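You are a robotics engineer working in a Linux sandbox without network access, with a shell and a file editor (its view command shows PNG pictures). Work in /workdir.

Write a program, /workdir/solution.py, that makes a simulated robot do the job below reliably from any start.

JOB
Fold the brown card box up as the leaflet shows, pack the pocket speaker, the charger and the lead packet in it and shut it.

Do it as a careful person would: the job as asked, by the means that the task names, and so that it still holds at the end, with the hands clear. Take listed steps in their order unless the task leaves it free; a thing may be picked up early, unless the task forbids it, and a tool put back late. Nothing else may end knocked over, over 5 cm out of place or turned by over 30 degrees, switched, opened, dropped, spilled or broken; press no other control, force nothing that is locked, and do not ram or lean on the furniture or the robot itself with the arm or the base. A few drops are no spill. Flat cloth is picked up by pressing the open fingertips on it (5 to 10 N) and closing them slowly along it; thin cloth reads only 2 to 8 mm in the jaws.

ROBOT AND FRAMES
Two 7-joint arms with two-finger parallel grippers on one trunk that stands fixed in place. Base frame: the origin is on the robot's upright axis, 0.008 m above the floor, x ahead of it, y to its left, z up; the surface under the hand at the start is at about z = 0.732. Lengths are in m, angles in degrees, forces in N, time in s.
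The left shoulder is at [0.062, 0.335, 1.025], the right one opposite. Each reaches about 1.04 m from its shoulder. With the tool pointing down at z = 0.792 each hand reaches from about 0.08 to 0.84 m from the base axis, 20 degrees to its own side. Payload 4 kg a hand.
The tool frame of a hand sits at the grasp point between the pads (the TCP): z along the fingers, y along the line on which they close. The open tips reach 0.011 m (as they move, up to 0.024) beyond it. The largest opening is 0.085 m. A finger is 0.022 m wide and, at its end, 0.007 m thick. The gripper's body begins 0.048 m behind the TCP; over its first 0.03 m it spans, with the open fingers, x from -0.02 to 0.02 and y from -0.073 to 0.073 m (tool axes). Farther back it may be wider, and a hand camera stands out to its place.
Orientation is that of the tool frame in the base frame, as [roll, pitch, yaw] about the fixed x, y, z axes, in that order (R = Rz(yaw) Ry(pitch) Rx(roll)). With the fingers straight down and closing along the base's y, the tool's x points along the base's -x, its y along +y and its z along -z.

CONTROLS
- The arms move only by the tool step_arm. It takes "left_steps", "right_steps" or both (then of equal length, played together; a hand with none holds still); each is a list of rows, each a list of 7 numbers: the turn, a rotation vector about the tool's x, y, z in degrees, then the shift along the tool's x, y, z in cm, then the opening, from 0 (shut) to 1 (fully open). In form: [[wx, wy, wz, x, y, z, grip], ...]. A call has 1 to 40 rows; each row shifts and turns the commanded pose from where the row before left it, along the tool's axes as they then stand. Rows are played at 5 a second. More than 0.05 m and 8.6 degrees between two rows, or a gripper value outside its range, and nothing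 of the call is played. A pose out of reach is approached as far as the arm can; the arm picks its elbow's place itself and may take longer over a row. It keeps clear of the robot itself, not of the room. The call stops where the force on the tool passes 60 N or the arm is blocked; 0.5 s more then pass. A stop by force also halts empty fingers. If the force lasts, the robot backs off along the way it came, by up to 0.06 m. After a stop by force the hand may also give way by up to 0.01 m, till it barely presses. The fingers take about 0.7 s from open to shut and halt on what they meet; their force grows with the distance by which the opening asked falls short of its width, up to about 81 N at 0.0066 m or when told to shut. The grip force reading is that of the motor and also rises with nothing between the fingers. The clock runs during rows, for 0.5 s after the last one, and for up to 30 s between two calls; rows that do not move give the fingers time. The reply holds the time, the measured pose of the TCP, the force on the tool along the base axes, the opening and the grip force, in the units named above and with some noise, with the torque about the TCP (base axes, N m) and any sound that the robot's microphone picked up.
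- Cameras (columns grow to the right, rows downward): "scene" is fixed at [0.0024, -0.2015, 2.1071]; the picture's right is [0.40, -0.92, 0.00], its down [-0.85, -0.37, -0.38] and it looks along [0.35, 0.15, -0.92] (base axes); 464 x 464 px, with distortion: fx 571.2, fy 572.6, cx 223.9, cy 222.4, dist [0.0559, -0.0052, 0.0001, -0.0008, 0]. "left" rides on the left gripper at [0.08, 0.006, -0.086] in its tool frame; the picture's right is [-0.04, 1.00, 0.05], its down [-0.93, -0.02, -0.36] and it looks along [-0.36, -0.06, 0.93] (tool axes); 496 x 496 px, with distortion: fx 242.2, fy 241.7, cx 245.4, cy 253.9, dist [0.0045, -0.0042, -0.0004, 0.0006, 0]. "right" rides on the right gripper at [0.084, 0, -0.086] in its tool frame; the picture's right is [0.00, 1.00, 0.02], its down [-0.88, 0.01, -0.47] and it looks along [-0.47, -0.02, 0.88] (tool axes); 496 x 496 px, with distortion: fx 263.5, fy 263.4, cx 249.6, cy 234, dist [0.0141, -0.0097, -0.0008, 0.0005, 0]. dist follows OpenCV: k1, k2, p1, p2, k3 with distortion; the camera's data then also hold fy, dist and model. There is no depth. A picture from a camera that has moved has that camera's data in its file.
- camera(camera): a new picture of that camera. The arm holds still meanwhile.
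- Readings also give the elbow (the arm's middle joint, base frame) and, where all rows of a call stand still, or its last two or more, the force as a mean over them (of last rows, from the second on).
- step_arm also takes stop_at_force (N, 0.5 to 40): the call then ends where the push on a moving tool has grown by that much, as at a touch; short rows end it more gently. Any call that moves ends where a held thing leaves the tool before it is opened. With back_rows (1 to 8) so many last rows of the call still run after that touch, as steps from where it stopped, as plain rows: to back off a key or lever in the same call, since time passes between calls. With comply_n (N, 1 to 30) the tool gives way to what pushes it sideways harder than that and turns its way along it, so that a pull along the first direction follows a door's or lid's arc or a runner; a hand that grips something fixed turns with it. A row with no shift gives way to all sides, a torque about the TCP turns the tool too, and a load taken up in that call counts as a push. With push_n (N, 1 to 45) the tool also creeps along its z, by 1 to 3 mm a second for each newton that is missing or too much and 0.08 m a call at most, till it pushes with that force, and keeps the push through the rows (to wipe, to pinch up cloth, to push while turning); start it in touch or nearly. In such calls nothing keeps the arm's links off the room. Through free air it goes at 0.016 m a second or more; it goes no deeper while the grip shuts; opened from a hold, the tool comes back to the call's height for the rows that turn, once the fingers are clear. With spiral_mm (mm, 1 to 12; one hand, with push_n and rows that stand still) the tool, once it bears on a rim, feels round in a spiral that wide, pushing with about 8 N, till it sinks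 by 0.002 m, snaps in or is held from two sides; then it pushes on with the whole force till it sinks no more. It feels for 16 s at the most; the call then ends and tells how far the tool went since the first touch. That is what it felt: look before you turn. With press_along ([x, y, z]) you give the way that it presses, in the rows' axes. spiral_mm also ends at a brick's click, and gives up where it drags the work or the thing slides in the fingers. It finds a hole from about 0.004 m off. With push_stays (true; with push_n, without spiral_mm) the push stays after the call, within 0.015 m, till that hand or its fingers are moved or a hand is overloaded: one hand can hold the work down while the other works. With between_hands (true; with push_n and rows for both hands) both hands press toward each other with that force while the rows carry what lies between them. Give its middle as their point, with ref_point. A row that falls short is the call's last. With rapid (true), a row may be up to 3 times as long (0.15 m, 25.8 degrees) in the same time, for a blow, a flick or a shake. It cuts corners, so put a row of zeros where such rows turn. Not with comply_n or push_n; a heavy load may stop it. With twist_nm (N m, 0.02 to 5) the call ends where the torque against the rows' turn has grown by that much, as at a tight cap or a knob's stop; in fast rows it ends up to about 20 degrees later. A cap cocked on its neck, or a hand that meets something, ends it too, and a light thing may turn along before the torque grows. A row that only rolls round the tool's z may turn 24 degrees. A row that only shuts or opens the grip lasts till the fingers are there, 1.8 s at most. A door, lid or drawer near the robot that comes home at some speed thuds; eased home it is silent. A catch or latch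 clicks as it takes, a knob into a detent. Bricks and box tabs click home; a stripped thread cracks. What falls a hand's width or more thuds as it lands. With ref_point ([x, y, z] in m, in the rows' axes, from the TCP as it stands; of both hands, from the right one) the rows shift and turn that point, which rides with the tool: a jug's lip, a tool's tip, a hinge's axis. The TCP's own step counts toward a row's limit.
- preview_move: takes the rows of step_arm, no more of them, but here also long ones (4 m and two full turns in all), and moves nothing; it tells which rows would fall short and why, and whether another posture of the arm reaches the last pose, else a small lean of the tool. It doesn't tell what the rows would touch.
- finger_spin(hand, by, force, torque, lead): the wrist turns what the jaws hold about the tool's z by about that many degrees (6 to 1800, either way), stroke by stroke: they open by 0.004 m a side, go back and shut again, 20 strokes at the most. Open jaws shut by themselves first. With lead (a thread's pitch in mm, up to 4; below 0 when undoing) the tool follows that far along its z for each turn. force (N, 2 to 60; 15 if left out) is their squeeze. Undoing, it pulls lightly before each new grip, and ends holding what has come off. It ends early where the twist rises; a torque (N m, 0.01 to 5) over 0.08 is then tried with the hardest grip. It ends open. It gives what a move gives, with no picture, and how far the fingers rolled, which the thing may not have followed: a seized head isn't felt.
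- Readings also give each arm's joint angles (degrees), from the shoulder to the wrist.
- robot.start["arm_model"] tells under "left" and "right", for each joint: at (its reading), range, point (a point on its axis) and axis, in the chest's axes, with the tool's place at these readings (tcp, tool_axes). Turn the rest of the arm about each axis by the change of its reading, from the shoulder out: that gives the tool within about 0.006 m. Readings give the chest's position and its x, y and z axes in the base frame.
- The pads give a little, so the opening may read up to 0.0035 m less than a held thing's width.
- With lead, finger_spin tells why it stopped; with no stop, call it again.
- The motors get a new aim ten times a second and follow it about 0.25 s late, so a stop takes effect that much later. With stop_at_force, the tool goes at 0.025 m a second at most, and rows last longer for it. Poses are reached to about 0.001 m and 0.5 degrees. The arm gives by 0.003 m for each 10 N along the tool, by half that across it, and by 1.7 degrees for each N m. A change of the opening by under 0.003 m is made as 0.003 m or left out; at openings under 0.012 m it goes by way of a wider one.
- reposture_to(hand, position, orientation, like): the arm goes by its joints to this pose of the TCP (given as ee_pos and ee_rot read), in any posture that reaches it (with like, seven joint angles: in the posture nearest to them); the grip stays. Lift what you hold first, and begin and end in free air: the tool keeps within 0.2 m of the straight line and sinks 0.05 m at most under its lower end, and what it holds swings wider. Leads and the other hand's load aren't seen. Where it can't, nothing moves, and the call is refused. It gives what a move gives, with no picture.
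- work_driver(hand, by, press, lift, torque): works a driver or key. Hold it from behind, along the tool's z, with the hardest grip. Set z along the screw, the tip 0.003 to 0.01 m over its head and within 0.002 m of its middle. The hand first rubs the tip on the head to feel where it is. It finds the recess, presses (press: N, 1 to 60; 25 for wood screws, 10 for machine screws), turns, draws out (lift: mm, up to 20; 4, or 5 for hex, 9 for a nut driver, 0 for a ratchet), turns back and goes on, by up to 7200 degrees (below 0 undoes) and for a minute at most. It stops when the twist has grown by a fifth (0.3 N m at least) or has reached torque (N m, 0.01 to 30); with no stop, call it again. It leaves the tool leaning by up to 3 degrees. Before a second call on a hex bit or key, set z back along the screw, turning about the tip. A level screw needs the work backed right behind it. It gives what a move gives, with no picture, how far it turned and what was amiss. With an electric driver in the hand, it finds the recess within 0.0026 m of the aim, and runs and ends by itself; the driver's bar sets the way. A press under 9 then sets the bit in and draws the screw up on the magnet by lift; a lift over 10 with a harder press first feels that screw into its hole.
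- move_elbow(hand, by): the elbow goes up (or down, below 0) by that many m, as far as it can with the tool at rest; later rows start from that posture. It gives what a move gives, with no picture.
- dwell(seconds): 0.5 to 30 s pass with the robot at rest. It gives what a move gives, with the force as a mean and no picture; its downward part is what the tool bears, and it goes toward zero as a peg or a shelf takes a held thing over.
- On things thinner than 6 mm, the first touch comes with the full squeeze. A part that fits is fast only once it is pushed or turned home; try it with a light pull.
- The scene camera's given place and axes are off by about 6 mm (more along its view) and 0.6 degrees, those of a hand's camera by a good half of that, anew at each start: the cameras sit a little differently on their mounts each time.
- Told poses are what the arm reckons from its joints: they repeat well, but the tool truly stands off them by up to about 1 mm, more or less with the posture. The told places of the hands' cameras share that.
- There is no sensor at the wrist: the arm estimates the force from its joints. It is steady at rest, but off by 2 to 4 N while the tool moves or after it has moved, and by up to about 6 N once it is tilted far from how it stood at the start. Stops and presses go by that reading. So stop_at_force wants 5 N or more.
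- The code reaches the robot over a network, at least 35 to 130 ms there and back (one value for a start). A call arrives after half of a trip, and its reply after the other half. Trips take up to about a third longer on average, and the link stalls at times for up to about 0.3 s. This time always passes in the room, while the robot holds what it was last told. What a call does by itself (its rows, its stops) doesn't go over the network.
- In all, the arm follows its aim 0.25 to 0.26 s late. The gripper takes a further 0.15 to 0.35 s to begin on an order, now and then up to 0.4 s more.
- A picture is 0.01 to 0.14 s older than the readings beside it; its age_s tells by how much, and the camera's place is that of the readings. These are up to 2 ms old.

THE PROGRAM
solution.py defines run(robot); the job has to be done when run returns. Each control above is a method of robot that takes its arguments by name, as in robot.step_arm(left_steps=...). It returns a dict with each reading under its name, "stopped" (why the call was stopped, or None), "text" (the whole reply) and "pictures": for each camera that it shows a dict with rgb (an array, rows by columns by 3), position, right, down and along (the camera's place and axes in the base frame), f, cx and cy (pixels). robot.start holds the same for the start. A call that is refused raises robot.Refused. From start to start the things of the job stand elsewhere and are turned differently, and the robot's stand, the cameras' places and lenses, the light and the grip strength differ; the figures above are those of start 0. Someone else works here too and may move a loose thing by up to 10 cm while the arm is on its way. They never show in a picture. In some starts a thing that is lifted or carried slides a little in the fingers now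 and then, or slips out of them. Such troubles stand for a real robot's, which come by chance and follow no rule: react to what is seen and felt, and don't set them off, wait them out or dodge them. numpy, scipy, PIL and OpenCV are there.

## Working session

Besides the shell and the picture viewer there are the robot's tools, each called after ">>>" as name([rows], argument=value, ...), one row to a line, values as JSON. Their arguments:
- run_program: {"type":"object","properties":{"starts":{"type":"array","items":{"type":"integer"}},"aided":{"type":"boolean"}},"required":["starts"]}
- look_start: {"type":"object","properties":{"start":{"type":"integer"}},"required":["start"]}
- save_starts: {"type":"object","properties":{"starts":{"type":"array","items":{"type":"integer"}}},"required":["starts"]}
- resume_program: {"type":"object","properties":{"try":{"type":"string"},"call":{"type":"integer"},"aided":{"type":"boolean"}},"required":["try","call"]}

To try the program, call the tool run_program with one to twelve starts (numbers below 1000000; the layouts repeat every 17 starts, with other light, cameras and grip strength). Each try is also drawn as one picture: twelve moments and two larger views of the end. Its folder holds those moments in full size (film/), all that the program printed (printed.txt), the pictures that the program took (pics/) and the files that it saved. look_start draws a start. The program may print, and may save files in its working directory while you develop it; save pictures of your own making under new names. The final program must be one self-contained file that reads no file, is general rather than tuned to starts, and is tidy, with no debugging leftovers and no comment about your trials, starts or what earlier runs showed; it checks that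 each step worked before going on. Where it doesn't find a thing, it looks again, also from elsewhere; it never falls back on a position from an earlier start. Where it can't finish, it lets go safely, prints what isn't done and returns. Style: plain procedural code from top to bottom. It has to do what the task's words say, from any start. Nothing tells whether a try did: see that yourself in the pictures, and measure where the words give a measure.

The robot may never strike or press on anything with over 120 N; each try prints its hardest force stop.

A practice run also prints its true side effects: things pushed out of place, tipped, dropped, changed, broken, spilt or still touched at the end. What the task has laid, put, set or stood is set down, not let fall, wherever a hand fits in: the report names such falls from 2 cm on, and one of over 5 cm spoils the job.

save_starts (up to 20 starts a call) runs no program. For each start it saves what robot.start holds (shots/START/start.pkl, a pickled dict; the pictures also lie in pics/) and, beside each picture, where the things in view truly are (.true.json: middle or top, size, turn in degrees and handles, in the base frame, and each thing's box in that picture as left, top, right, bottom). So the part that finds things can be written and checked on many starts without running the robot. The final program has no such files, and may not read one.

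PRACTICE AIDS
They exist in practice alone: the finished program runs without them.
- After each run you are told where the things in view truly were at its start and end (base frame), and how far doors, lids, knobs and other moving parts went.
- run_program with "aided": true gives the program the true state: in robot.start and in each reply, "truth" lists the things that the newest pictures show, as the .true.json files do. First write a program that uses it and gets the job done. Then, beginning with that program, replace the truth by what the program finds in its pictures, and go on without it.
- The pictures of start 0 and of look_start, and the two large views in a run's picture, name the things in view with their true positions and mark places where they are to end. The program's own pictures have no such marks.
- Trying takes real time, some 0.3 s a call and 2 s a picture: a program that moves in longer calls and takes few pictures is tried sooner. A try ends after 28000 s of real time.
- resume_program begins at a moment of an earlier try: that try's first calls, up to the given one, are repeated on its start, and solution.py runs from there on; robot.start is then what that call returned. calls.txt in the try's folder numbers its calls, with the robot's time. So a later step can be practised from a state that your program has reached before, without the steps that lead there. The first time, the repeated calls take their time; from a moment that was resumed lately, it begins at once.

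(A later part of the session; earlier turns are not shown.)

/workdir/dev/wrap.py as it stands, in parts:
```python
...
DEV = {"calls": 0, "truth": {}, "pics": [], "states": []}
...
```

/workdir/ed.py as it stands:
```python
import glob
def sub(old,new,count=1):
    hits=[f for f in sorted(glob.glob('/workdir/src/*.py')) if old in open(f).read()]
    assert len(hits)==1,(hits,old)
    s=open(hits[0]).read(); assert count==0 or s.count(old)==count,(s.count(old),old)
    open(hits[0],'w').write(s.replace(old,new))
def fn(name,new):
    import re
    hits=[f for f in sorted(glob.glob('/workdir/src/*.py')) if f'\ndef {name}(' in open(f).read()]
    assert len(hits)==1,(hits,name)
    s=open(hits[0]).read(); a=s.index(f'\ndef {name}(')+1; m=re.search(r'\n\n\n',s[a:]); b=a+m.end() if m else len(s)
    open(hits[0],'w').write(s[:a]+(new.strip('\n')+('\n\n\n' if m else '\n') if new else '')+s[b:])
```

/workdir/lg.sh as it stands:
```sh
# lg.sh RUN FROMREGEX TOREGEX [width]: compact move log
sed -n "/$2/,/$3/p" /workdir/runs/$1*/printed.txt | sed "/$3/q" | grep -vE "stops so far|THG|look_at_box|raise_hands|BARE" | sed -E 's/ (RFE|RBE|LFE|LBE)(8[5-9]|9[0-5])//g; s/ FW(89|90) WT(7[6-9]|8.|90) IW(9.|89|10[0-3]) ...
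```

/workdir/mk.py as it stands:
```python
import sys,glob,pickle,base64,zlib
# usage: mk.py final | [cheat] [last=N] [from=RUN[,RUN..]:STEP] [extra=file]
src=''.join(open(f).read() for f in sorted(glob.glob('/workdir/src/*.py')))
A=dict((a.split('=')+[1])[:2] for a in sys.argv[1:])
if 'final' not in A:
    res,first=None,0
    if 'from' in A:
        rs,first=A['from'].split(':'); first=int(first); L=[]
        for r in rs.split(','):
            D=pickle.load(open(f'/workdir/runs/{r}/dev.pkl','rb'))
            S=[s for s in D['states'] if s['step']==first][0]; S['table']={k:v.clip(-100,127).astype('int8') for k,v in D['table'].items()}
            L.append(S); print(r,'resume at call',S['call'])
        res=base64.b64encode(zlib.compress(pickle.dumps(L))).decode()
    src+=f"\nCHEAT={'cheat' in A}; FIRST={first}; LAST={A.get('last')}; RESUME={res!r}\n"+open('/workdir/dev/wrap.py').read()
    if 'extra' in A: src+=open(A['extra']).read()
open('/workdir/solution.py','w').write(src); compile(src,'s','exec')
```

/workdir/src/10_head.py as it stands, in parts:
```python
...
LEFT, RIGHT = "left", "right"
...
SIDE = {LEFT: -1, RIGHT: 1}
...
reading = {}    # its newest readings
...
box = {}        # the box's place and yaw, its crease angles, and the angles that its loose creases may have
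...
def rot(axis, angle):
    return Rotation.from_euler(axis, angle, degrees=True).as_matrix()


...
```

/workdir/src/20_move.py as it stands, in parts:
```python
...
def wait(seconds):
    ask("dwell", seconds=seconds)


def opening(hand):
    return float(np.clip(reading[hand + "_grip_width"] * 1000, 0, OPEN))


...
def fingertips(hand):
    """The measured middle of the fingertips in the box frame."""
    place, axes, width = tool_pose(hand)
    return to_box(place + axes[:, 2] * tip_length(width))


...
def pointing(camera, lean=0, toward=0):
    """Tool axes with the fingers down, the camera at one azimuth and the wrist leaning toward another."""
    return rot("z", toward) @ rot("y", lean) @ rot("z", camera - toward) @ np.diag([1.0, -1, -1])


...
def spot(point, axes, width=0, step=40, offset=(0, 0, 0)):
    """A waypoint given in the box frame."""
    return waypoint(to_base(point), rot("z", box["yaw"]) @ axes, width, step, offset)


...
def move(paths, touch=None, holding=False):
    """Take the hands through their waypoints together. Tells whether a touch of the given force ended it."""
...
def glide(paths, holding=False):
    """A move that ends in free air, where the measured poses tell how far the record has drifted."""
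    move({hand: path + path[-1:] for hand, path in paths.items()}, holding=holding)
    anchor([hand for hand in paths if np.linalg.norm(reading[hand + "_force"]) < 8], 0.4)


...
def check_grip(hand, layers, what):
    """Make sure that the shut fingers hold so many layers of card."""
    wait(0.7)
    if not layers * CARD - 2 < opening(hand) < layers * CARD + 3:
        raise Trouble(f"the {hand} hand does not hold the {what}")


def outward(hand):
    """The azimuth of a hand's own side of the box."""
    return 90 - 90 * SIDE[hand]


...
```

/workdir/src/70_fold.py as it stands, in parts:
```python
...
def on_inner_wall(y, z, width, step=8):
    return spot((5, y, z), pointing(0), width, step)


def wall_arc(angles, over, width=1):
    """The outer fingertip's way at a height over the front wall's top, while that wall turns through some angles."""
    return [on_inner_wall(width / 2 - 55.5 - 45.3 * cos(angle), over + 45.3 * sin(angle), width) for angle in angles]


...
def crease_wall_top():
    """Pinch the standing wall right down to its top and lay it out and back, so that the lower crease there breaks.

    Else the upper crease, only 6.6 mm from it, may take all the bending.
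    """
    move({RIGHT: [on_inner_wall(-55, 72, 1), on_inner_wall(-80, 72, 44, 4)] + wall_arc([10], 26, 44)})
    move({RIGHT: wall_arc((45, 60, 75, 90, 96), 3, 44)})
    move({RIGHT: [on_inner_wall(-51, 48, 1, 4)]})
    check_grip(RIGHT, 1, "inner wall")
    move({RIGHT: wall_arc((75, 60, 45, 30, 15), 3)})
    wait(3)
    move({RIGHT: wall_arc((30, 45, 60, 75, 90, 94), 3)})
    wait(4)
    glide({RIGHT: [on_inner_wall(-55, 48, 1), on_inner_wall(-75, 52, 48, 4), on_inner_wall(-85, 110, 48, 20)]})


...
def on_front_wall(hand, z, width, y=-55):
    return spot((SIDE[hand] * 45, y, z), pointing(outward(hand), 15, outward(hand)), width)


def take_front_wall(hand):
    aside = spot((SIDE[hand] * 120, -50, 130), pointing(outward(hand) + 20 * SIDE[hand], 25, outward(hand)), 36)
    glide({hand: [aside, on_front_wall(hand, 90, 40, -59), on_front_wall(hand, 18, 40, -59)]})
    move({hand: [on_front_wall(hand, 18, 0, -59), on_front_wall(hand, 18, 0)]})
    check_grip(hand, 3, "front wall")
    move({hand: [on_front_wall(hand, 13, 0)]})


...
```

```bash
cd /workdir && ./lg.sh 090 'step 6' 'END' 180 | tail -n +10
```

```text
189 362 raise:1236 R[0 -65 37] e[0 1 -1] F[0 -5 1] w85.0/2 | FW10 WT17 IW59 RS74 err[-0.9 4.5 0.9 0.8] t1
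190 366 raise:1237 R[4 -104 29] e[1 3 -2] F[-2 -7 2] w3.2/33 | FW1 WT15 IW76 RS74 err[1.1 4.5 0.9 0.8] t1
192 370 raise:1240 R[3 -52 78] e[2 0 -6] F[-3 -5 7] w3.2/33 | FW89 WT2 IW1 RS74 err[1.1 5.5 0.9 0.8] t1
194 376 crease:1249 R[5 -78 35] e[0 0 -1] F[-1 -2 2] w44.1/1 | FW49 WT6 IW24 RS74 err[0.2 0.5 0.9 -0.2]
195 378 crease:1250 R[5 -31 48] e[0 2 0] F[-1 -6 -1] w44.7/3 | FW91 WT6 IW23 RS74 LS91 err[0.1 5.5 1.9 0.8] t1
196 380 crease:1251 R[5 -53 48] e[0 1 0] F[-2 -4 -2] w3.2/24 | FW91 WT1 IW-2 RS74 LFE105 err[0.1 3.5 0.9 0.8]
198 384 crease:1253 R[5 -100 19] e[0 2 -5] F[1 -6 5] w4.0/24 | FW22 WT54 IW16 RS74 err[0.2 -0.5 -0.1 -0.2]
200 390 crease:1255 R[5 -53 48] e[0 1 0] F[1 -7 -1] w3.2/24 | FW91 WT-1 IW2 RS74 err[0.1 3.5 0.9 0.8]
202 397 crease:1257 R[5 -84 111] e[0 -1 -1] F[-1 0 -1] w48.1/0 | FW51 WT11 IW15 RS74 err[0.2 0.5 -0.1 -0.2]
203 402 roll:1274 R[74 -120 44] e[0 0 0] F[0 -1 1] w85.0/0 | FW51 WT11 IW15 RS74 err[0.2 0.5 -0.1 -0.2]
204 406 roll:1276 R[44 -13 38] e[0 2 -3] F[2 -6 5] w85.0/3 | FW91 WT45 IW53 RS92 err[-1.9 3.5 -0.1 0.8]
>> 205 ['stopped in row 3 (right hand): the held thing left the tool; the commanded pose is now the measured one']
206 410 roll:1278 R[33 -64 32] e[3 -1 -2] F[-1 0 3] w85.0/2 | FW87 WT46 IW64 RS83 err[2.1 2.5 -0.1 0.8]
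207 415 fold:1290 R[33 -41 38] e[3 -1 -2] F[-3 -2 2] w36.3/1 | FW86 WT46 IW67 RS83 err[1.1 2.5 -0.1 0.8]
208 418 fold:1291 R[33 -43 18] e[3 -2 -13] F[1 -4 23] w28.8/8 | FW91 WT51 IW107 RS86 err[1.1 1.5 -0.1 0.8]
209 420 fold:1292 R[33 -52 14] e[3 -1 -5] F[-1 0 8] w9.2/30 | FW90 WT62 IW118 RS88 err[1.1 2.5 0.9 0.8]
211 424 fold:1340 L[-86 12 75] e[-1 0 0] F[-1 -2 -1] w30.0/0 | FW90 WT62 IW118 RS88 err[2.1 2.5 0.9 -0.2]
212 427 lock:1309 L[-60 -52 59] e[0 0 1] F[1 -1 -1] w0.0/30 | FW90 WT62 IW118 RS88 err[3.1 2.5 0.9 -0.2]
213 429 lock:1311 L[-60 -51 53] e[0 -1 -12] F[-3 -5 24] w0.0/30 R[34 -51 14] e[2 -2 -5] F[-3 0 8] w9.2/30 | FW90 WT62 IW118 RS88 err[3.1 2.5 -0.1 -0.2]
214 432 lock:1312 R[37 -51 9] e[-1 -2 1] F[-2 3 -4] w10.7/2 L[-60 -50 53] e[0 -2 -11] F[-4 -4 25] w0.0/30 | FW91 WT69 IW109 RS88 err[3.1 2.5 -0.1 -0.2]
215 433 lock:1311 L[-60 -50 53] e[0 -1 -14] F[-3 -5 31] w0.0/28 R[37 -52 9] e[-1 -1 1] F[0 2 -1] w9.2/38 | FW90 WT71 IW109 RS88 err[4.1 2.5 -0.1 -0.2]
>> 216 ['heard: click, click']
216 435 lock:1312 R[37 -53 10] e[-1 -1 0] F[0 0 1] w9.7/3 L[-60 -50 52] e[0 -2 -13] F[-3 -4 27] w0.0/28 | err[4.1 1.5 -0.1 -1.2]
217 436 lock:1317 L[-60 -50 52] e[0 -2 -16] F[-4 -5 34] w0.0/28 R[37 -54 9] e[-1 1 1] F[-1 -1 -2] w14.5/0 | FW91 WT83 IW96 err[4.1 1.5 -0.1 -1.2]
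218 437 bear:318 L[-60 -50 51] e[0 -2 -19] F[-4 -7 40] w0.0/28 | FW91 WT86 IW94 err[4.1 1.5 -0.1 -1.2]
220 448 fold:1342 L[-89 -49 121] e[0 0 0] F[0 1 -2] w0.0/30 R[36 -53 110] e[0 0 0] F[0 -2 0] w30.4/0 | err[4.1 2.5 -0.1 -1.2]
LOC 224 [0.94] 476 45 -92 err[0.6 -0.4 -0.1 -0.5] t0 FW89/89 RS90/89 LS91/89 0.2s
The box is folded, packed and shut.
END 224 t=450 err[0.6 -0.4 -0.1 -0.5]
```

```bash
cd /workdir && cat > tmp/e.py <<'E'
from ed import *
sub('''    move({RIGHT: [on_inner_wall(-51, 48, 1, 4)]})
''','''    move({RIGHT: [on_inner_wall(-51, 48, 0, 4)]})
''')
sub('''wall_arc((75, 60, 45, 30, 15), 3)})
    wait(3)
    move({RIGHT: wall_arc((30, 45, 60, 75, 90, 94), 3)})''','''wall_arc((75, 60, 45, 30, 15, 0), 3, 0)})
    wait(5)
    move({RIGHT: wall_arc((15, 30, 45, 60, 75, 90, 94), 3, 0)})''')
sub('on_inner_wall(-55, 48, 1), on','on_inner_wall(-55, 48, 0), on')
E
PYTHONPATH=. python3 tmp/e.py; python3 mk.py from=087_start196:6 last=7
```

```text
087_start196 resume at call 174
```

>>> resume_program(try="087_start196", call=174, aided=true)

```text
start 196: the program ran to its end; ended at 453 s after 49 calls; force stops 0; side effects: none; picture: runs/091_start196/film.png
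truly, at the start (base frame, m): brown card box middle [0.514, 0.035, 0.751], turned 69.0 degrees; pocket speaker middle [0.702, 0.226, 0.76], turned 81.0 degrees; brown card box inside top [0.513, 0.035, 0.753], turned 69.0 degrees; charger middle [0.362, -0.129, 0.759], turned 53.0 degrees; lead packet middle [0.47, 0.225, 0.759], turned -51.0 degrees; brown card box left front ear middle [0.551, -0.097, 0.751], turned to -0.0 degrees (shut 90.0, open 0.0); brown card box left side middle [0.475, -0.067, 0.751], turned to 0.0 degrees (shut 90.0, open 0.0); brown card box left back ear middle [0.401, -0.038, 0.751], turned to 0.0 degrees (shut 90.0, open 0.0); brown card box front wall middle [0.588, 0.006, 0.751], turned to -0.0 degrees (shut 90.0, open 0.0); brown card box wall top middle [0.612, -0.004, 0.751], turned to -0.0 degrees (shut 90.0, open 0.0); leaflet middle [0.708, -0.375, 0.883], turned -95.0 degrees; brown card box inner wall middle [0.636, -0.013, 0.751], turned to 0.0 degrees (shut 90.0, open 0.0); brown card box right back ear middle [0.481, 0.165, 0.751], turned to 0.0 degrees (shut 90.0, open 0.0); brown card box right lid wing middle [0.405, 0.183, 0.751], turned to 0.0 degrees (shut 90.0, open 0.0); brown card box left lid wing middle [0.334, 0.0, 0.751], turned to 0.0 degrees (shut 90.0, open 0.0); brown card box back wall middle [0.441, 0.064, 0.751], turned to -0.0 degrees (shut 90.0, open 0.0)
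truly, at the end (base frame, m): brown card box middle [0.477, 0.045, 0.751], turned -91.0 degrees; pocket speaker middle [0.702, 0.226, 0.76], turned 81.0 degrees; brown card box inside top [0.478, 0.045, 0.753], turned -91.0 degrees; charger middle [0.379, -0.222, 0.759], turned 53.0 degrees; lead packet middle [0.472, 0.338, 0.759], turned -51.0 degrees; brown card box left side middle [0.479, 0.132, 0.774], turned to 89.2 degrees (shut 90.0, open 0.0); brown card box right side middle [0.474, -0.041, 0.774], turned to 89.2 degrees (shut 90.0, open 0.0); brown card box right back ear middle [0.529, -0.017, 0.774], turned to 89.0 degrees (shut 90.0, open 0.0); brown card box left back ear middle [0.531, 0.105, 0.774], turned to 89.7 degrees (shut 90.0, open 0.0); brown card box wall top middle [0.423, 0.047, 0.797], turned to 86.9 degrees (shut 90.0, open 0.0); brown card box inner wall middle [0.427, 0.047, 0.775], turned to 92.2 degrees (shut 90.0, open 0.0); brown card box front wall middle [0.42, 0.047, 0.774], turned to 89.3 degrees (shut 90.0, open 0.0); brown card box back wall middle [0.556, 0.043, 0.751], turned to -0.0 degrees (shut 90.0, open 0.0); brown card box right lid wing middle [0.63, -0.057, 0.751], turned to 0.1 degrees (shut 90.0, open 0.0); brown card box left lid wing middle [0.635, 0.14, 0.752], turned to 0.6 degrees (shut 90.0, open 0.0); brown card box lid middle [0.63, 0.042, 0.751], turned to 0.0 degrees (shut 90.0, open 0.0)
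truly, parts that move: brown card box left front ear turns from 90 (shut) to 0 (open) degrees: -0 at the start, -0 to 99.9 on the way, 89.6 at the end; brown card box left side turns from 90 (shut) to 0 (open) degrees: 0 at the start, 0 to 90.9 on the way, 89.2 at the end; brown card box left back ear turns from 90 (shut) to 0 (open) degrees: 0 at the start, 0 to 89.9 on the way, 89.7 at the end; brown card box front wall turns from 90 (shut) to 0 (open) degrees: -0 at the start, -0 to 91 on the way, 89.3 at the end; brown card box wall top turns from 90 (shut) to 0 (open) degrees: -0 at the start, -2.1 to 88.2 on the way, 86.9 at the end; brown card box inner wall turns from 90 (shut) to 0 (open) degrees: 0 at the start, 0 to 116.8 on the way, 92.2 at the end; brown card box right back ear turns from 90 (shut) to 0 (open) degrees: 0 at the start, 0 to 89.1 on the way, 89 at the end; brown card box right lid wing turns from 90 (shut) to 0 (open) degrees: 0 at the start, 0 to 0.1 on the way, 0.1 at the end
```

```bash
cd /workdir && ./lg.sh 091 'step 6' 'END' 180 | tail -n +10
```

```text
189 362 raise:1236 R[0 -65 36] e[0 2 0] F[0 -5 1] w85.0/1 | FW12 WT14 IW62 RS74 err[-0.9 2.5 -0.1 0.8]
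190 366 raise:1237 R[4 -105 28] e[1 4 -1] F[-1 -9 3] w3.2/33 | FW3 WT12 IW77 RS74 err[0.1 3.5 0.9 0.8]
192 370 raise:1240 R[3 -54 76] e[2 2 -4] F[-1 -6 7] w3.2/32 | FW91 WT-2 IW2 RS74 err[1.1 2.5 -0.1 0.8]
194 376 crease:1249 R[5 -79 35] e[0 1 -1] F[-1 -2 2] w44.1/0 | FW50 WT3 IW26 RS74 err[0.2 -0.5 -0.1 -0.2]
195 378 crease:1250 R[6 -32 48] e[-1 3 0] F[0 -7 -1] w44.7/2 | FW91 WT3 IW25 RS74 LS91 LFE96 err[0.1 3.5 1.9 1.8] t1
196 380 crease:1251 R[5 -53 47] e[0 2 1] F[-2 -4 -2] w3.2/33 | FW91 WT-2 IW1 RS74 LS91 LFE100 err[-0.9 3.5 0.9 0.8] t1
198 384 crease:1253 R[4 -104 9] e[1 3 -6] F[2 -7 11] w4.0/34 | FW9 WT68 IW14 RS74 LW1 err[-0.8 -1.5 -0.1 -0.2]
200 393 crease:1255 R[5 -54 48] e[0 2 0] F[1 -6 0] w3.2/33 | FW91 WT-2 IW2 RS74 LW1 err[0.1 2.5 0.9 0.8] t1
202 400 crease:1257 R[5 -84 111] e[0 -1 -1] F[-1 0 -2] w48.1/0 | FW50 WT12 IW16 RS74 LW1 err[0.2 -0.5 -0.1 -0.2]
203 404 roll:1274 R[74 -120 45] e[0 0 -1] F[-1 0 2] w85.0/0 | FW50 WT12 IW16 RS74 LW1 err[0.2 -0.5 -0.1 -0.2]
204 409 roll:1276 R[44 -12 37] e[0 1 -2] F[3 -6 6] w85.0/3 | FW91 WT49 IW49 RS92 LW1 err[-0.8 1.5 -0.1 0.8]
205 412 roll:1278 R[34 -63 34] e[2 -2 -4] F[-2 1 2] w85.0/1 | FW84 WT50 IW57 RS83 LW1 err[1.2 0.5 -0.1 0.8]
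206 416 fold:1290 R[34 -43 37] e[1 0 -2] F[-3 -3 0] w36.7/6 | FW85 WT47 IW67 RS83 LW1 err[1.2 0.5 -0.1 0.8]
207 419 fold:1291 R[34 -45 19] e[2 -1 -14] F[2 -6 24] w29.2/8 | FW91 WT52 IW104 RS86 LW1 err[1.2 0.5 -0.1 0.8]
208 422 fold:1292 R[34 -54 16] e[2 1 -6] F[0 -1 5] w9.2/32 | FW90 WT63 IW116 RS88 LW1 err[1.2 0.5 -0.1 0.8]
210 426 fold:1340 L[-87 12 75] e[0 0 0] F[3 0 -3] w30.0/0 | FW90 WT63 IW117 RS88 LW1 err[2.1 2.5 -0.1 -0.2]
211 429 lock:1309 L[-60 -52 59] e[0 0 1] F[0 -1 -1] w0.0/30 | FW90 WT63 IW117 RS88 LW1 err[2.1 2.5 0.9 -0.2]
212 432 lock:1311 L[-59 -51 53] e[0 -1 -11] F[-2 -3 23] w0.0/30 R[35 -52 15] e[1 -1 -5] F[0 1 6] w9.2/32 | FW90 WT64 IW116 RS88 LW1 err[2.1 2.5 -0.1 -0.2]
213 434 lock:1312 R[36 -52 13] e[0 -1 -3] F[-2 1 2] w9.7/4 L[-59 -51 52] e[0 -1 -11] F[-2 -4 22] w0.0/28 | FW90 WT71 IW109 RS88 LS88 LW1 err[2.1 2.5 -0.1 -0.2]
214 435 lock:1311 L[-60 -51 52] e[0 -1 -13] F[-4 -7 32] w0.0/28 R[36 -51 13] e[0 -2 -3] F[-2 1 0] w9.2/36 | FW90 WT74 IW107 RS88 LS88 LW1 err[2.1 2.5 -0.1 -0.2]
>> 215 ['heard: click, click']
215 438 lock:1312 R[36 -52 11] e[0 -2 -1] F[1 2 -2] w9.7/3 L[-59 -50 52] e[0 -2 -13] F[-3 -5 28] w0.0/28 | LW1 err[2.1 2.5 -0.1 -0.2]
216 439 lock:1317 L[-59 -50 52] e[0 -2 -16] F[-4 -7 34] w0.0/28 R[36 -53 11] e[0 0 -1] F[0 -1 -1] w14.5/0 | FW91 WT81 IW98 LW1 err[3.1 2.5 -0.1 -0.2]
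217 440 bear:318 L[-59 -50 52] e[0 -2 -19] F[-3 -8 40] w0.0/27 | FW91 WT82 IW97 LW1 err[3.1 2.5 -0.1 -0.2]
219 450 fold:1342 L[-89 -50 121] e[0 0 0] F[1 0 -3] w0.0/31 R[36 -52 112] e[0 -1 -2] F[1 -2 -2] w30.9/0 | LW1 err[3.1 3.5 -0.1 -0.2]
LOC 223 [0.94] 477 46 -91 err[1.0 -0.4 -0.1 0.4] t0 FW89/89 RS90/89 LS91/89 0.2s
The box is folded, packed and shut.
END 223 t=453 LW1 err[1.0 -0.4 -0.1 0.4]
```

```bash
cd /workdir && cat > tmp/wt7.py <<'E'
import sys,glob,re
for pre in sys.argv[1:]:
  for d in sorted(glob.glob(f'runs/{pre}*'),key=lambda d:int(d.split('start')[1])%17):
    t=open(d+'/printed.txt').read()
    if '== step 7' not in t: continue
    t6=t.split('== step 6')[1].split('== step 7')[0] if '== step 6' in t else ' IW0'
    t=t.split('== step 7')[1]; s=''; last=None
    for l in t.split('\n'):
        m=re.match(r'\. \d+ \d+ (\w+):(\d+)',l); w=re.search(r' WT(-?\d+)',l)
        if m and w and (last is None or abs(int(w[1])-last)>2):
            last=int(w[1]); s+=f" {m[1].replace('_','')[:9]}{m[2][-2:]}={last}"
    n=int(d.split('start')[1]); print(f'{n%17:2d}',n,'IWmax',max(map(int,re.findall(r' IW(\d+)',t6))),s[:200])
E
python3 tmp/wt7.py 083 087 081; sed -n '/^def seat_inner/,$p' src/70_fold.py
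```

```text
 0 153 IWmax 120  lookatbox44=91 takefront63=88 beardown18=92
 1 137 IWmax 109  lookatbox44=93 takefront63=90 foldflap55=81 foldflap57=78 seatinner64=82 beardown18=92
 4 157 IWmax 121  lookatbox44=92 takefront65=89 foldflap55=84 beardown18=92
 5 141 IWmax 124  lookatbox44=90 takefront65=87 foldflap57=84 seatinner64=88
 7 160 IWmax 109  lookatbox44=90 leavefron69=87 beardown18=90
 8 161 IWmax 108  lookatbox44=94 leavefron69=90 beardown18=94
 9 162 IWmax 122  lookatbox44=88 takefront63=85 beardown18=89
10 163 IWmax 108  lookatbox44=94 takefront63=91 foldflap55=85 foldflap57=80 seatinner64=83 beardown18=91
11 164 IWmax 108  lookatbox44=94 foldflap53=91
12 148 IWmax 123  lookatbox44=88 takefront63=85 foldflap55=77 foldflap57=74 seatinner64=84 beardown18=89
14 150 IWmax 123  lookatbox44=84 raiseback95=81 foldflap55=76 seatinner64=82 beardown18=85
16 152 IWmax 109  lookatbox44=94 takefront63=91 leavefron69=88 beardown18=93
 7 177 IWmax 109  lookatbox51=94 takefront80=91 leavefron84=88 beardown18=93
 9 179 IWmax 121  lookatbox51=92 foldflap70=89
 9 196 IWmax 125  lookatbox51=91 takefront78=88 beardown18=91
10 180 IWmax 124  lookatbox51=92 foldflap68=89 foldflap70=74 foldflap72=64 leavefron84=50 seatinner78=-8 beardown18=1 hoverover34=8 tuckflap47=14 tuckflap50=21 tuckflap53=26 shutbox64=30 shutbox66=27 raisehand38=19 tu
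 0 136 IWmax 108  lookatbox41=89 foldflap45=86
 2 138 IWmax 108  lookatbox41=93 leavefron61=89
 3 139 IWmax 122  lookatbox41=92 leavefron61=88
 4 140 IWmax 108  lookatbox41=94 leavefron61=91
 6 142 IWmax 109  lookatbox41=94 foldflap47=89 leavefron61=86
 8 144 IWmax 109  lookatbox41=94 leavefron61=90
10 146 IWmax 120  lookatbox41=88 leavefron61=85
11 147 IWmax 108  lookatbox41=94 foldflap47=91
13 149 IWmax 108  lookatbox41=94 leavefron61=90
15 151 IWmax 122  lookatbox41=91 takefront55=88 foldflap47=82 leavefron61=79
def seat_inner_wall():
    """Press the front wall's top down once more, since a hold on that wall draws the inner wall up a little."""
    glide({RIGHT: [on_wall_top(RIGHT, 40, 70), on_wall_top(RIGHT, 40, 56, 7)]})
    move({RIGHT: [on_wall_top(RIGHT, 40, 35, 3)]})
    bear_down(RIGHT, 36)
    wait(6)
    glide({RIGHT: [on_wall_top(RIGHT, 40, 56, 4), on_wall_top(RIGHT, 40, 100)]})


def fold_lid():
    """Fold the back wall up, then the lid's two wings and its flap."""
    prepare()
    if box["folds"]["flap"] < 50:
        if box["folds"]["left wing"] < 20:
            raise_back_wall()
        else:
            catch_lid()
        fold_wing(LEFT)
        pass_lid()
        fold_wing(RIGHT)
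        fold_flap()
        seat_inner_wall()
    check_folds(["left wing", "right wing", "flap"], 50)
    expect({"left wing": 90, "right wing": 90, "flap": 68})


# ---------------------------------------------------------------- shutting

def over_lid(back_wall, lid, radius=85, gap=0, rise=0, step=12):
    """The open right hand over the lid's end, with its rear finger on the outside of the lid."""
    hinge, tilt = on_lid(back_wall, -25, 45.1) + (0, gap, rise), back_wall + lid - 90
    along = rot("x", tilt) @ vec(0, 2, radius) if tilt > 0 else rot("x", tilt) @ vec(0, 0, 103) + (0, 2, -16)
    return spot(hinge + along, pointing(0, np.clip(0.3 * tilt, 0, 18), -90), 70, step, (0, -35, 0))


def over_crease(lid, flap, radius, step=4):
    """The right fingers astride the flap's crease, one tip on the lid and the other on the flap at a radius."""
    crease = vec(-25, 57.5 - 103.1 * sin(lid), 46.6 + 103.1 * cos(lid))
    lean = np.degrees(np.arcsin((1.5 + radius * sin(flap) - 1.5 * cos(flap)) / 38)) + lid - 90
    return spot(crease + rot("x", lid + flap) @ vec(0, 1.5, radius), pointing(0, lean, -90), 38, step, (0, 19, 0))


def behind_box(y, z, step=30):
    return spot((-25, y + 11, z), pointing(90, 40, 180), 0, step)


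def swing_lid():
    """Draw the lid up and most of the way over, with the left hand pressing on a front corner."""
    def on_corner(z, step=40):
        return spot((-87, -47, z), pointing(180, 25, 180), 0, step)

    start, lid = box["folds"]["back wall"], box["folds"]["lid"]
    glide({LEFT: [on_corner(130), on_corner(58)],
           RIGHT: [spot((80, 80, 210), pointing(0), 70), over_lid(start, lid, 85, 20, 70, 40),
                   over_lid(start, lid, 85, 20, 3, 20)]})
    check_place()
    move({LEFT: [on_corner(35, 4)]})
    if fingertips(LEFT)[2] < 43:
        raise Trouble("the left hand has missed the corner")
    expect({"back wall": 90, "lid": 65}, range(0, 91, 10))
    move({RIGHT: [over_lid(angle, lid, gap=-5 * (angle + lid < 55)) for angle in np.linspace(start, 90, 9)]
          + [over_lid(90, angle) for angle in np.linspace(lid, 65, 8)[1:]]})
    move({RIGHT: [spot((-25, -20, 84.5), pointing(0, -5, -90), 70, 4, (0, -35, 0))]
          + [over_crease(65, flap, 26, 3) for flap in (30, 30, 50, 70, 70)]})
    if opening(RIGHT) > 42:
        raise Trouble("the finger has met the flap's edge")
    check_place()


def tuck_flap():
    """Bend the flap in behind the front wall, with the left hand as a stop behind the box."""
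    glide({LEFT: [shifted(tool_pose(LEFT), (-12, -5, 18), 8), spot((-150, 0, 80), pointing(135, 35, 180)),
                  shifted(behind_box(85, 40), (-90, 0, 0)), behind_box(72, 32)]})
    move({LEFT: [behind_box(56, 32, 4)]})
    move({RIGHT: [over_crease(65, 90, 26), over_crease(65, 114, 26), over_crease(65, 114, 26)]})
    move({RIGHT: [over_crease(69, 114, 24), over_crease(73, 110, 20), over_crease(77, 102, 15),
                  over_crease(80, 96, 11), over_crease(82, 92, 8)]})
    move({RIGHT: [spot((-25, -7, 57), pointing(0, 6, -90), 70, 2, (0, -35, 0))]})


def shut_box():
    """Swing the lid over, tuck its flap in and press it down."""
    inspect_box()
    if box["folds"]["back wall"] + box["folds"]["lid"] < 160:
        swing_lid()
        tuck_flap()
    else:
        glide({LEFT: [behind_box(75, 130), behind_box(75, 32)], RIGHT: [over_lid(90, 70, rise=20, step=30)]})
    move({RIGHT: [over_lid(90, angle, 70, step=3) for angle in (85, 89, 92)]})
    wait(8)
    glide({RIGHT: [over_lid(90, 90, 70, rise=20, step=3)], LEFT: [behind_box(75, 36, 4)]})
    expect({"back wall": 88, "lid": 92}, range(0, 91, 10))
    wait(3)
    check_folds(["back wall", "lid"], 80)
```

```bash
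cd /workdir && sed -n 1,17p src/20_move.py && sed -n '/^def prepare/,/^def /p' src/70_fold.py && cat > tmp/x7.py <<'E'

_m2 = move
def move(paths, **kw):
    if sys._getframe(1).f_code.co_name == 'fold_flap' and kw.get('holding'):
        P = paths[LEFT]
        for k in range(0, len(P), 2):
            _m2({LEFT: P[k:k + 2]}, **kw); R = rot('z', -box['yaw'])
            print('     R', fingertips(RIGHT), R @ np.array(reading['right_force']), R @ np.array(reading['right_wrist_torque']), opening(RIGHT), DEV['truth']['wall top']['now'])
        return
    return _m2(paths, **kw)
E
python3 mk.py from=087_start180:7 last=8 extra=tmp/x7.py
```

```text
# ---------------------------------------------------------------- moving the hands

def ask(control, **arguments):
    """Call one of the robot's controls, keep its readings and count the clicks that it heard."""
    try:
        reply = getattr(link["robot"], control)(**arguments)
    except link["robot"].Refused as refusal:
        raise Trouble(f"{control} was refused: {refusal}") from refusal
    reading.update(reply)
    box["clicks"] += " ".join(re.findall(r"heard: .*", reply["text"])).count("click")
    return reply


def wait(seconds):
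    ask("dwell", seconds=seconds)


def prepare():
    """Measure the box and see that nothing lies where the fingers will come."""
    for _ in range(5):
        inspect_box()
        if not clear_away([box_pose()]):
            return
    raise Trouble("the things stay in the way")


# ---------------------------------------------------------------- sides and ears

def over_base(hand, x, z, step=40):
087_start180 resume at call 202
```

>>> resume_program(try="087_start180", call=202, aided=true)

```text
start 180: the program ran to its end; ended at 546 s after 69 calls; force stops 0; side effects: none; picture: runs/092_start180/film.png
truly, at the start (base frame, m): brown card box middle [0.487, 0.029, 0.744], turned 1.0 degrees; pocket speaker middle [0.512, 0.335, 0.752], turned -23.0 degrees; brown card box inside top [0.487, 0.031, 0.745], turned 1.0 degrees; charger middle [0.645, 0.251, 0.752], turned -104.0 degrees; lead packet middle [0.448, -0.256, 0.751], turned 144.0 degrees; brown card box inner wall middle [0.489, -0.102, 0.744], turned to 0.0 degrees (shut 90.0, open 0.0); brown card box wall top middle [0.489, -0.076, 0.744], turned to -0.0 degrees (shut 90.0, open 0.0); brown card box front wall middle [0.488, -0.05, 0.744], turned to -0.0 degrees (shut 90.0, open 0.0); brown card box lid flap middle [0.483, 0.252, 0.744], turned to 0.0 degrees (shut 90.0, open 0.0); brown card box right front ear middle [0.597, -0.051, 0.744], turned to -0.0 degrees (shut 90.0, open 0.0); leaflet middle [0.662, -0.358, 0.875], turned -96.0 degrees; brown card box right lid wing middle [0.583, 0.186, 0.744], turned to 0.0 degrees (shut 90.0, open 0.0); brown card box left front ear middle [0.379, -0.055, 0.744], turned to -0.0 degrees (shut 90.0, open 0.0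); brown card box lid middle [0.485, 0.182, 0.744], turned to -0.0 degrees (shut 90.0, open 0.0); brown card box right side middle [0.596, 0.031, 0.744], turned to 0.0 degrees (shut 90.0, open 0.0); brown card box left side middle [0.378, 0.027, 0.744], turned to 0.0 degrees (shut 90.0, open 0.0)
truly, at the end (base frame, m): brown card box middle [0.475, 0.14, 0.744], turned -94.0 degrees; pocket speaker middle [0.516, 0.398, 0.752], turned -23.0 degrees; brown card box inside top [0.477, 0.14, 0.745], turned -94.0 degrees; charger middle [0.665, 0.354, 0.752], turned -103.0 degrees; lead packet middle [0.448, -0.256, 0.751], turned 144.0 degrees; brown card box right lid wing middle [0.609, 0.049, 0.8], turned to 93.6 degrees (shut 90.0, open 0.0); brown card box right back ear middle [0.524, 0.071, 0.77], turned to 89.0 degrees (shut 90.0, open 0.0); brown card box right side middle [0.469, 0.05, 0.766], turned to 79.9 degrees (shut 90.0, open 0.0); brown card box left side middle [0.482, 0.23, 0.766], turned to 80.3 degrees (shut 90.0, open 0.0); brown card box left back ear middle [0.534, 0.201, 0.77], turned to 88.9 degrees (shut 90.0, open 0.0); brown card box left lid wing middle [0.621, 0.211, 0.8], turned to 91.2 degrees (shut 90.0, open 0.0); brown card box right front ear middle [0.417, 0.082, 0.771], turned to 88.4 degrees (shut 90.0, open 0.0); brown card box left front ear middle [0.426, 0.206, 0.771], turned to 88.6 degrees (shut 90.0, open 0.0); brown card box inner wall middle [0.406, 0.145, 0.797], turned to 88.4 degrees (shut 90.0, open 0.0); brown card box lid middle [0.619, 0.129, 0.785], turned to -0.8 degrees (shut 90.0, open 0.0); brown card box lid flap middle [0.665, 0.126, 0.824], turned to 67.5 degrees (shut 90.0, open 0.0)
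truly, parts that move: brown card box inner wall turns from 90 (shut) to 0 (open) degrees: 0 at the start, -3.9 to 150.7 on the way, 88.4 at the end; brown card box wall top turns from 90 (shut) to 0 (open) degrees: -0 at the start, -12.2 to 93.8 on the way, -12.2 at the end; brown card box front wall turns from 90 (shut) to 0 (open) degrees: -0 at the start, -0 to 90.7 on the way, 90.7 at the end; brown card box lid flap turns from 90 (shut) to 0 (open) degrees: 0 at the start, -1.4 to 117.7 on the way, 67.5 at the end; brown card box right front ear turns from 90 (shut) to 0 (open) degrees: -0 at the start, -1.8 to 153 on the way, 88.4 at the end; brown card box right lid wing turns from 90 (shut) to 0 (open) degrees: 0 at the start, 0 to 160.4 on the way, 93.6 at the end; brown card box left front ear turns from 90 (shut) to 0 (open) degrees: -0 at the start, -3.2 to 155.4 on the way, 88.6 at the end; brown card box lid turns from 90 (shut) to 0 (open) degrees: -0 at the start, -0.8 to 8.7 on the way, -0.8 at the end
```

```bash
cd /workdir && ./lg.sh 092 'step 7' 'END' 150 | tail -n 36 | sed -E 's/ (RW|LW)[0-9]+//g'
```

```text
240 490 move:1726 R[150 21 130] e[0 -1 0] F[2 3 -1] w0.0/59 | BW82 LID7 err[-0.1 -5.1 0.6 -0.4] t1
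243 494 move:1726 R[45 -59 18] e[0 0 0] F[0 2 -2] w40.4/0 | BW82 LID7 err[-0.1 -5.1 1.6 -0.4] t1
244 495 move:1726 R[45 -55 18] e[0 0 0] F[2 -1 0] w9.6/78 | BW82 LID4 err[-0.1 -1.1 0.6 -0.4] t1
246 497 move:1726 R[45 -55 18] e[0 0 -5] F[2 0 11] w9.6/78 | BW82 LID3 err[-0.1 -1.1 0.6 -0.4] t1
247 500 move:1726 L[-25 57 160] e[0 0 0] F[2 -1 0] w2.7/72 | BW82 LID6 FLA-1 err[-2.1 -0.1 1.6 -0.4] t1
249 503 move:1723 L[-25 75 158] e[0 0 0] F[2 -1 0] w2.7/72 | BW78 LID6 FLA8 err[-2.1 0.9 0.6 -0.4] t1
     R [ 43.3 -53.   18.2] [-2.6  0.7  9.3] [-0.  -1.5 -0.1] 9.6 89.5
250 504 move:1723 L[-25 110 149] e[0 0 0] F[2 0 0] w2.7/72 | BW78 LID7 FLA29 err[-2.1 0.9 0.6 -0.4]
     R [ 43.3 -52.3  18.3] [-4.2  4.1  6.5] [-0.2 -1.5 -0.1] 9.6 89.5
251 505 move:1723 L[-25 141 131] e[0 0 -1] F[-1 -3 -1] w2.7/72 | BW78 LID6 FLA51 err[-2.1 1.9 0.6 -0.4]
     R [ 43.3 -51.9  18.3] [0.  3.6 4.8] [-0.2  1.4  0.5] 9.6 89.4
252 507 move:1723 L[-25 168 105] e[0 0 -1] F[0 1 2] w2.7/72 | BW78 LID4 FLA73 err[-2.1 1.9 0.6 -0.4]
     R [ 43.4 -51.8  18. ] [-2.8  4.8  7.2] [-0.3 -1.3 -0.1] 9.6 89.4
253 508 move:1723 L[-25 188 72] e[0 -1 -1] F[-1 2 0] w2.7/72 | BW78 LID1 FLA96 err[-2.1 1.9 0.6 -0.4]
     R [ 43.6 -51.6  18. ] [0.2 4.2 4.9] [-0.3  1.3  0.5] 9.6 89.4
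254 510 move:1723 L[-26 198 36] e[1 -1 -1] F[1 3 0] w2.7/72 | BW78 FLA117 err[-2.1 1.9 0.6 0.6]
     R [ 43.7 -51.7  18. ] [-2.3  4.4  8.3] [-0.4 -1.6  0.1] 9.6 89.4
256 516 move:1723 L[-25 192 55] e[0 0 0] F[4 3 1] w2.7/72 R[44 -52 18] e[1 -3 -5] F[-2 3 10] w9.2/78 | BW78 FLA110 err[-1.1 0.9 0.6 0.6]
     R [ 44.2 -52.4  18.1] [-1.9  3.1  9.6] [-0.4 -2.1 -0.2] 9.2 81.5
257 518 move:1723 L[-25 175 92] e[0 -1 -1] F[3 3 2] w2.7/72 | BW78 LID2 FLA95 err[-1.1 1.9 0.6 -0.4]
     R [ 44.1 -51.6  18.3] [-6.5  5.6  5. ] [-0.5 -2.3 -0.3] 9.2 78.8
258 519 move:1723 L[-25 147 123] e[0 0 -1] F[4 2 2] w2.7/72 | FW90 WT75 IW105 BW78 LID4 FLA78 err[-1.1 2.9 0.6 -0.4]
     R [ 44.3 -51.1  18.4] [-3.8  4.5  5.6] [-0.3 -2.1 -0.3] 9.2 75.4
259 521 move:1723 L[-25 113 144] e[0 0 -1] F[6 2 2] w2.7/72 | FW90 WT71 IW109 BW78 LID6 FLA62 err[-1.1 3.9 0.6 -0.4]
     R [ 44.4 -50.   18.5] [-2.6  5.7  6. ] [-0.4 -1.9 -0.2] 9.2 71.1
261 527 move:1726 L[-26 101 180] e[1 0 0] F[0 -2 -2] w30.0/0 | FW90 WT63 IW117 BW28 LID6 FLA68 err[-3.1 1.9 0.6 -0.4]
262 529 move:1726 R[45 -55 100] e[1 0 0] F[2 1 -1] w36.9/0 | FW59 WT50 IW65 BW28 LID6 FLA68 RS86 LS86 err[-1.2 -14.1 26.6 -5.4] t28
263 531 move:1726 R[28 -51 61] e[1 -1 -2] F[-1 3 2] w11.2/78 | FW91 WT-11 IW143 BW27 LID6 FLA68 RS88 LS92 err[-14.1 1.0 8.6 -6.4] t8
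264 533 move:1726 R[28 -57 46] e[1 5 -7] F[2 -4 15] w11.2/78 | FW91 WT1 IW140 BW27 LID6 FLA68 RS88 LS92 err[-14.1 2.0 0.6 -6.4]
265 534 move:1726 R[28 -57 46] e[1 5 -18] F[8 -8 33] w10.8/78 | FW91 WT2 IW141 BW27 LID6 FLA68 RS88 LS92 err[-14.1 2.0 0.6 -6.4]
267 544 move:1726 R[31 -52 103] e[-1 0 1] F[0 0 -1] w8.8/78 | FW91 WT-10 IW150 BW27 FLA68 LS92 err[-13.1 -4.0 46.6 -5.4] t12
268 544 move:1726 R[30 -52 130] e[0 0 0] F[0 2 0] w8.8/77 | FW91 WT-12 IW151 BW26 FLA68 LS92 err[-13.1 -5.0 72.6 -5.4] t13
269 546 move:1726 L[-110 31 191] e[0 0 -1] F[0 -1 -1] w84.8/0 R[111 29 190] e[-1 0 0] F[0 3 0] w85.0/0 | FW91 WT-12 IW88 BW26 LID-1 FLA68 RS80 LS
LOC 271 [0.51, 0.63, 0.63, 0.64] 475 141 -94 err[1.1 -0.4 0.6 -0.0] t0 WT80/-12 IW100/88 BW25/26 FLA70/68/94/91 2.0s
The box is folded, packed and shut.
END 271 t=546 FW91 WT-12 IW88 BW26 LID-1 FLA68 RS80 LS80 err[1.1 -0.4 0.6 -0.0]
```

```bash
cd /workdir && sed -i 's/move({hand: \[on_front_wall(hand, 13, 0)\]})/move({hand: [on_front_wall(hand, 8, 0)]})/' src/70_fold.py && python3 mk.py from=087_start180:7 last=8 extra=tmp/x7.py
```

```text
087_start180 resume at call 202
```

>>> resume_program(try="087_start180", call=202, aided=true)

```text
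start 180: the program ran to its end; ended at 545 s after 69 calls; force stops 0; side effects: none; picture: runs/093_start180/film.png
truly, at the start (base frame, m): brown card box middle [0.487, 0.029, 0.744], turned 1.0 degrees; pocket speaker middle [0.512, 0.335, 0.752], turned -23.0 degrees; brown card box inside top [0.487, 0.031, 0.745], turned 1.0 degrees; charger middle [0.645, 0.251, 0.752], turned -104.0 degrees; lead packet middle [0.448, -0.256, 0.751], turned 144.0 degrees; brown card box inner wall middle [0.489, -0.102, 0.744], turned to 0.0 degrees (shut 90.0, open 0.0); brown card box wall top middle [0.489, -0.076, 0.744], turned to -0.0 degrees (shut 90.0, open 0.0); brown card box front wall middle [0.488, -0.05, 0.744], turned to -0.0 degrees (shut 90.0, open 0.0); brown card box lid flap middle [0.483, 0.252, 0.744], turned to 0.0 degrees (shut 90.0, open 0.0); brown card box right front ear middle [0.597, -0.051, 0.744], turned to -0.0 degrees (shut 90.0, open 0.0); leaflet middle [0.662, -0.358, 0.875], turned -96.0 degrees; brown card box right lid wing middle [0.583, 0.186, 0.744], turned to 0.0 degrees (shut 90.0, open 0.0); brown card box left front ear middle [0.379, -0.055, 0.744], turned to -0.0 degrees (shut 90.0, open 0.0); brown card box lid middle [0.485, 0.182, 0.744], turned to -0.0 degrees (shut 90.0, open 0.0); brown card box right side middle [0.596, 0.031, 0.744], turned to 0.0 degrees (shut 90.0, open 0.0); brown card box left side middle [0.378, 0.027, 0.744], turned to 0.0 degrees (shut 90.0, open 0.0)
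truly, at the end (base frame, m): brown card box middle [0.483, 0.161, 0.744], turned -90.0 degrees; pocket speaker middle [0.516, 0.398, 0.752], turned -23.0 degrees; brown card box inside top [0.485, 0.161, 0.745], turned -90.0 degrees; charger middle [0.665, 0.354, 0.752], turned -103.0 degrees; lead packet middle [0.448, -0.256, 0.751], turned 144.0 degrees; brown card box left lid wing middle [0.62, 0.243, 0.803], turned to 90.6 degrees (shut 90.0, open 0.0); brown card box right lid wing middle [0.621, 0.081, 0.803], turned to 94.0 degrees (shut 90.0, open 0.0); brown card box right side middle [0.484, 0.074, 0.766], turned to 89.5 degrees (shut 90.0, open 0.0); brown card box left side middle [0.482, 0.247, 0.766], turned to 89.5 degrees (shut 90.0, open 0.0); brown card box right back ear middle [0.537, 0.1, 0.766], turned to 89.8 degrees (shut 90.0, open 0.0); brown card box left back ear middle [0.536, 0.222, 0.766], turned to 89.4 degrees (shut 90.0, open 0.0); brown card box wall top middle [0.429, 0.16, 0.789], turned to 90.2 degrees (shut 90.0, open 0.0); brown card box lid middle [0.626, 0.162, 0.788], turned to 0.2 degrees (shut 90.0, open 0.0); brown card box lid flap middle [0.67, 0.162, 0.829], turned to 68.1 degrees (shut 90.0, open 0.0); brown card box inner wall middle [0.433, 0.16, 0.767], turned to 88.9 degrees (shut 90.0, open 0.0); brown card box back wall middle [0.56, 0.161, 0.754], turned to 26.9 degrees (shut 90.0, open 0.0)
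truly, parts that move: brown card box inner wall turns from 90 (shut) to 0 (open) degrees: 0 at the start, 0 to 107.2 on the way, 88.9 at the end; brown card box wall top turns from 90 (shut) to 0 (open) degrees: -0 at the start, -0 to 92.2 on the way, 90.2 at the end; brown card box front wall turns from 90 (shut) to 0 (open) degrees: -0 at the start, -0 to 90.7 on the way, 89.3 at the end; brown card box lid flap turns from 90 (shut) to 0 (open) degrees: 0 at the start, -1.8 to 117.9 on the way, 68.1 at the end; brown card box right front ear turns from 90 (shut) to 0 (open) degrees: -0 at the start, -0 to 89.8 on the way, 89.6 at the end; brown card box right lid wing turns from 90 (shut) to 0 (open) degrees: 0 at the start, 0 to 160.9 on the way, 94 at the end; brown card box left front ear turns from 90 (shut) to 0 (open) degrees: -0 at the start, -0 to 90.2 on the way, 89.6 at the end; brown card box lid turns from 90 (shut) to 0 (open) degrees: -0 at the start, -0 to 8.8 on the way, 0.2 at the end
```

```bash
cd /workdir && ./lg.sh 093 'step 7' 'END' 150 | tail -n 34 | sed -E 's/ (RW|LW)[0-9]+//g' | grep -v '^25[0-9]'
```

```text
244 495 move:1726 R[45 -55 18] e[0 0 0] F[-2 0 4] w9.6/78 | BW86 LID4 err[0.9 -1.9 1.6 -0.4] t1
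246 497 move:1726 R[45 -54 18] e[0 -1 -10] F[2 -2 17] w9.6/77 | BW87 LID3 err[0.9 -0.9 0.6 -0.4] t1
247 500 move:1726 L[-25 57 161] e[0 -1 -1] F[0 0 -1] w2.7/72 R[43 -53 18] e[2 -2 -10] F[2 -1 13] w9.6/78 | BW85 LID6 FLA-2 err[-1.1 1.1 1.6 
249 502 move:1723 L[-25 75 158] e[0 0 0] F[-2 -1 -1] w2.7/72 R[43 -52 18] e[2 -2 -10] F[1 1 14] w9.6/78 | BW78 LID6 FLA8 err[-1.1 1.1 1.6 -0
     R [ 42.8 -52.3  17.6] [ 0.7  0.8 13.6] [-0.2  0.7  0.1] 9.6 89.7
     R [ 43.1 -51.7  17.6] [ 0.9  3.2 16.8] [-0.5 -0.9  0.3] 9.6 89.7
     R [ 42.8 -50.7  17.7] [-0.2  1.9 10.1] [-0.4  1.4  0. ] 9.6 89.7
     R [ 43.5 -49.   17.2] [-0.4  4.4 10.7] [-0.5  1.7  0.9] 9.6 89.1
     R [ 44.  -49.5  17.1] [ 6.3  5.3 10.8] [-1.   2.7  0.5] 9.6 88.3
     R [ 43.5 -50.9  17.2] [-3.2  5.1 12. ] [-0.8 -2.1 -0. ] 9.6 87.4
     R [ 43.8 -51.8  16.3] [ 0.6 -0.  10.1] [-0.2  1.8  0.8] 9.2 83.6
     R [ 43.8 -51.1  16.2] [ 1.8  5.2 12.1] [-0.4 -1.6 -0.6] 9.2 82.4
     R [ 44.  -49.9  15.9] [-4.4  7.8  9.5] [-0.8 -2.2 -0.1] 9.2 80.8
     R [ 44.7 -48.8  16.3] [-0.6  3.7  5.2] [0.1 1.8 0.7] 9.2 78.9
261 526 move:1726 L[-25 101 181] e[0 0 -1] F[0 0 -1] w30.0/0 R[42 -51 16] e[3 -4 -8] F[-1 2 11] w9.2/77 | FW90 WT73 IW107 BW28 LID6 FLA68 er
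262 528 move:1726 R[45 -55 100] e[0 0 0] F[1 2 -1] w35.6/0 | FW90 WT73 IW106 BW28 FLA68 err[-0.1 0.1 0.6 -0.4]
263 530 move:1726 R[30 -52 59] e[0 0 1] F[0 2 -2] w0.0/63 | FW90 WT73 IW106 BW28 FLA68 err[-0.1 0.1 0.6 -0.4]
264 532 move:1726 R[30 -51 52] e[0 -1 -13] F[7 -1 23] w0.0/68 | FW91 WT80 IW99 BW28 FLA68 err[-0.1 0.1 0.6 -0.4]
265 532 move:1726 R[30 -50 51] e[0 -1 -20] F[10 -3 34] w0.0/68 | FW91 WT92 IW89 BW28 FLA68 err[-0.1 0.1 0.6 -0.4]
267 542 move:1726 R[30 -52 104] e[0 0 0] F[-1 2 -1] w0.0/62 | BW27 FLA68 err[-1.1 0.1 0.6 -0.4]
268 543 move:1726 R[31 -52 130] e[-1 0 0] F[1 1 -1] w0.0/62 | BW27 FLA68 err[-1.1 0.1 0.6 -0.4]
269 544 move:1726 L[-110 31 190] e[0 0 0] F[2 -1 -1] w84.8/0 R[110 30 190] e[0 0 0] F[-1 2 0] w84.8/0 | BW27 FLA68 err[-1.1 0.1 0.6 -0.4]
LOC 271 [0.92] 483 161 -89 err[0.4 -0.4 0.6 -0.7] t0 IW100/89 BW27/27 FLA71/68/94/91 0.3s
The box is folded, packed and shut.
END 271 t=544 BW27 FLA68 err[0.4 -0.4 0.6 -0.7]
```

```bash
cd /workdir && for r in 083_start137 083_start163 083_start148 083_start150 081_start151 083_start157 083_start161 081_start140 081_start144; do grep take_front runs/$r/printed.txt | tail -1 | grep -o ' w[0-9./]* ' | tr -d '\n'; done; cat > tmp/e.py <<'E'
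from ed import *
fn('take_front_wall','''def take_front_wall(hand):
    """Hold the locked front wall down, with a light pinch: a hard one squeezes the inner wall out of its slots."""
    aside = spot((SIDE[hand] * 120, -50, 130), pointing(outward(hand) + 20 * SIDE[hand], 25, outward(hand)), 36)
    glide({hand: [aside, on_front_wall(hand, 90, 40, -59), on_front_wall(hand, 18, 40, -59)]})
    move({hand: [on_front_wall(hand, 18, 7.5, -59), on_front_wall(hand, 18, 7.5)]})
    check_grip(hand, 3, "front wall")
    move({hand: [on_front_wall(hand, 10, 7.5)]})
''')
E
PYTHONPATH=. python3 tmp/e.py; python3 mk.py from=087_start180:7 last=8 extra=tmp/x7.py
```

```text
 w9.6/48  w9.7/59  w9.7/86  w9.1/85  w9.7/40  w9.6/90  w9.6/27  w9.7/54  w9.5/46 087_start180 resume at call 202
```

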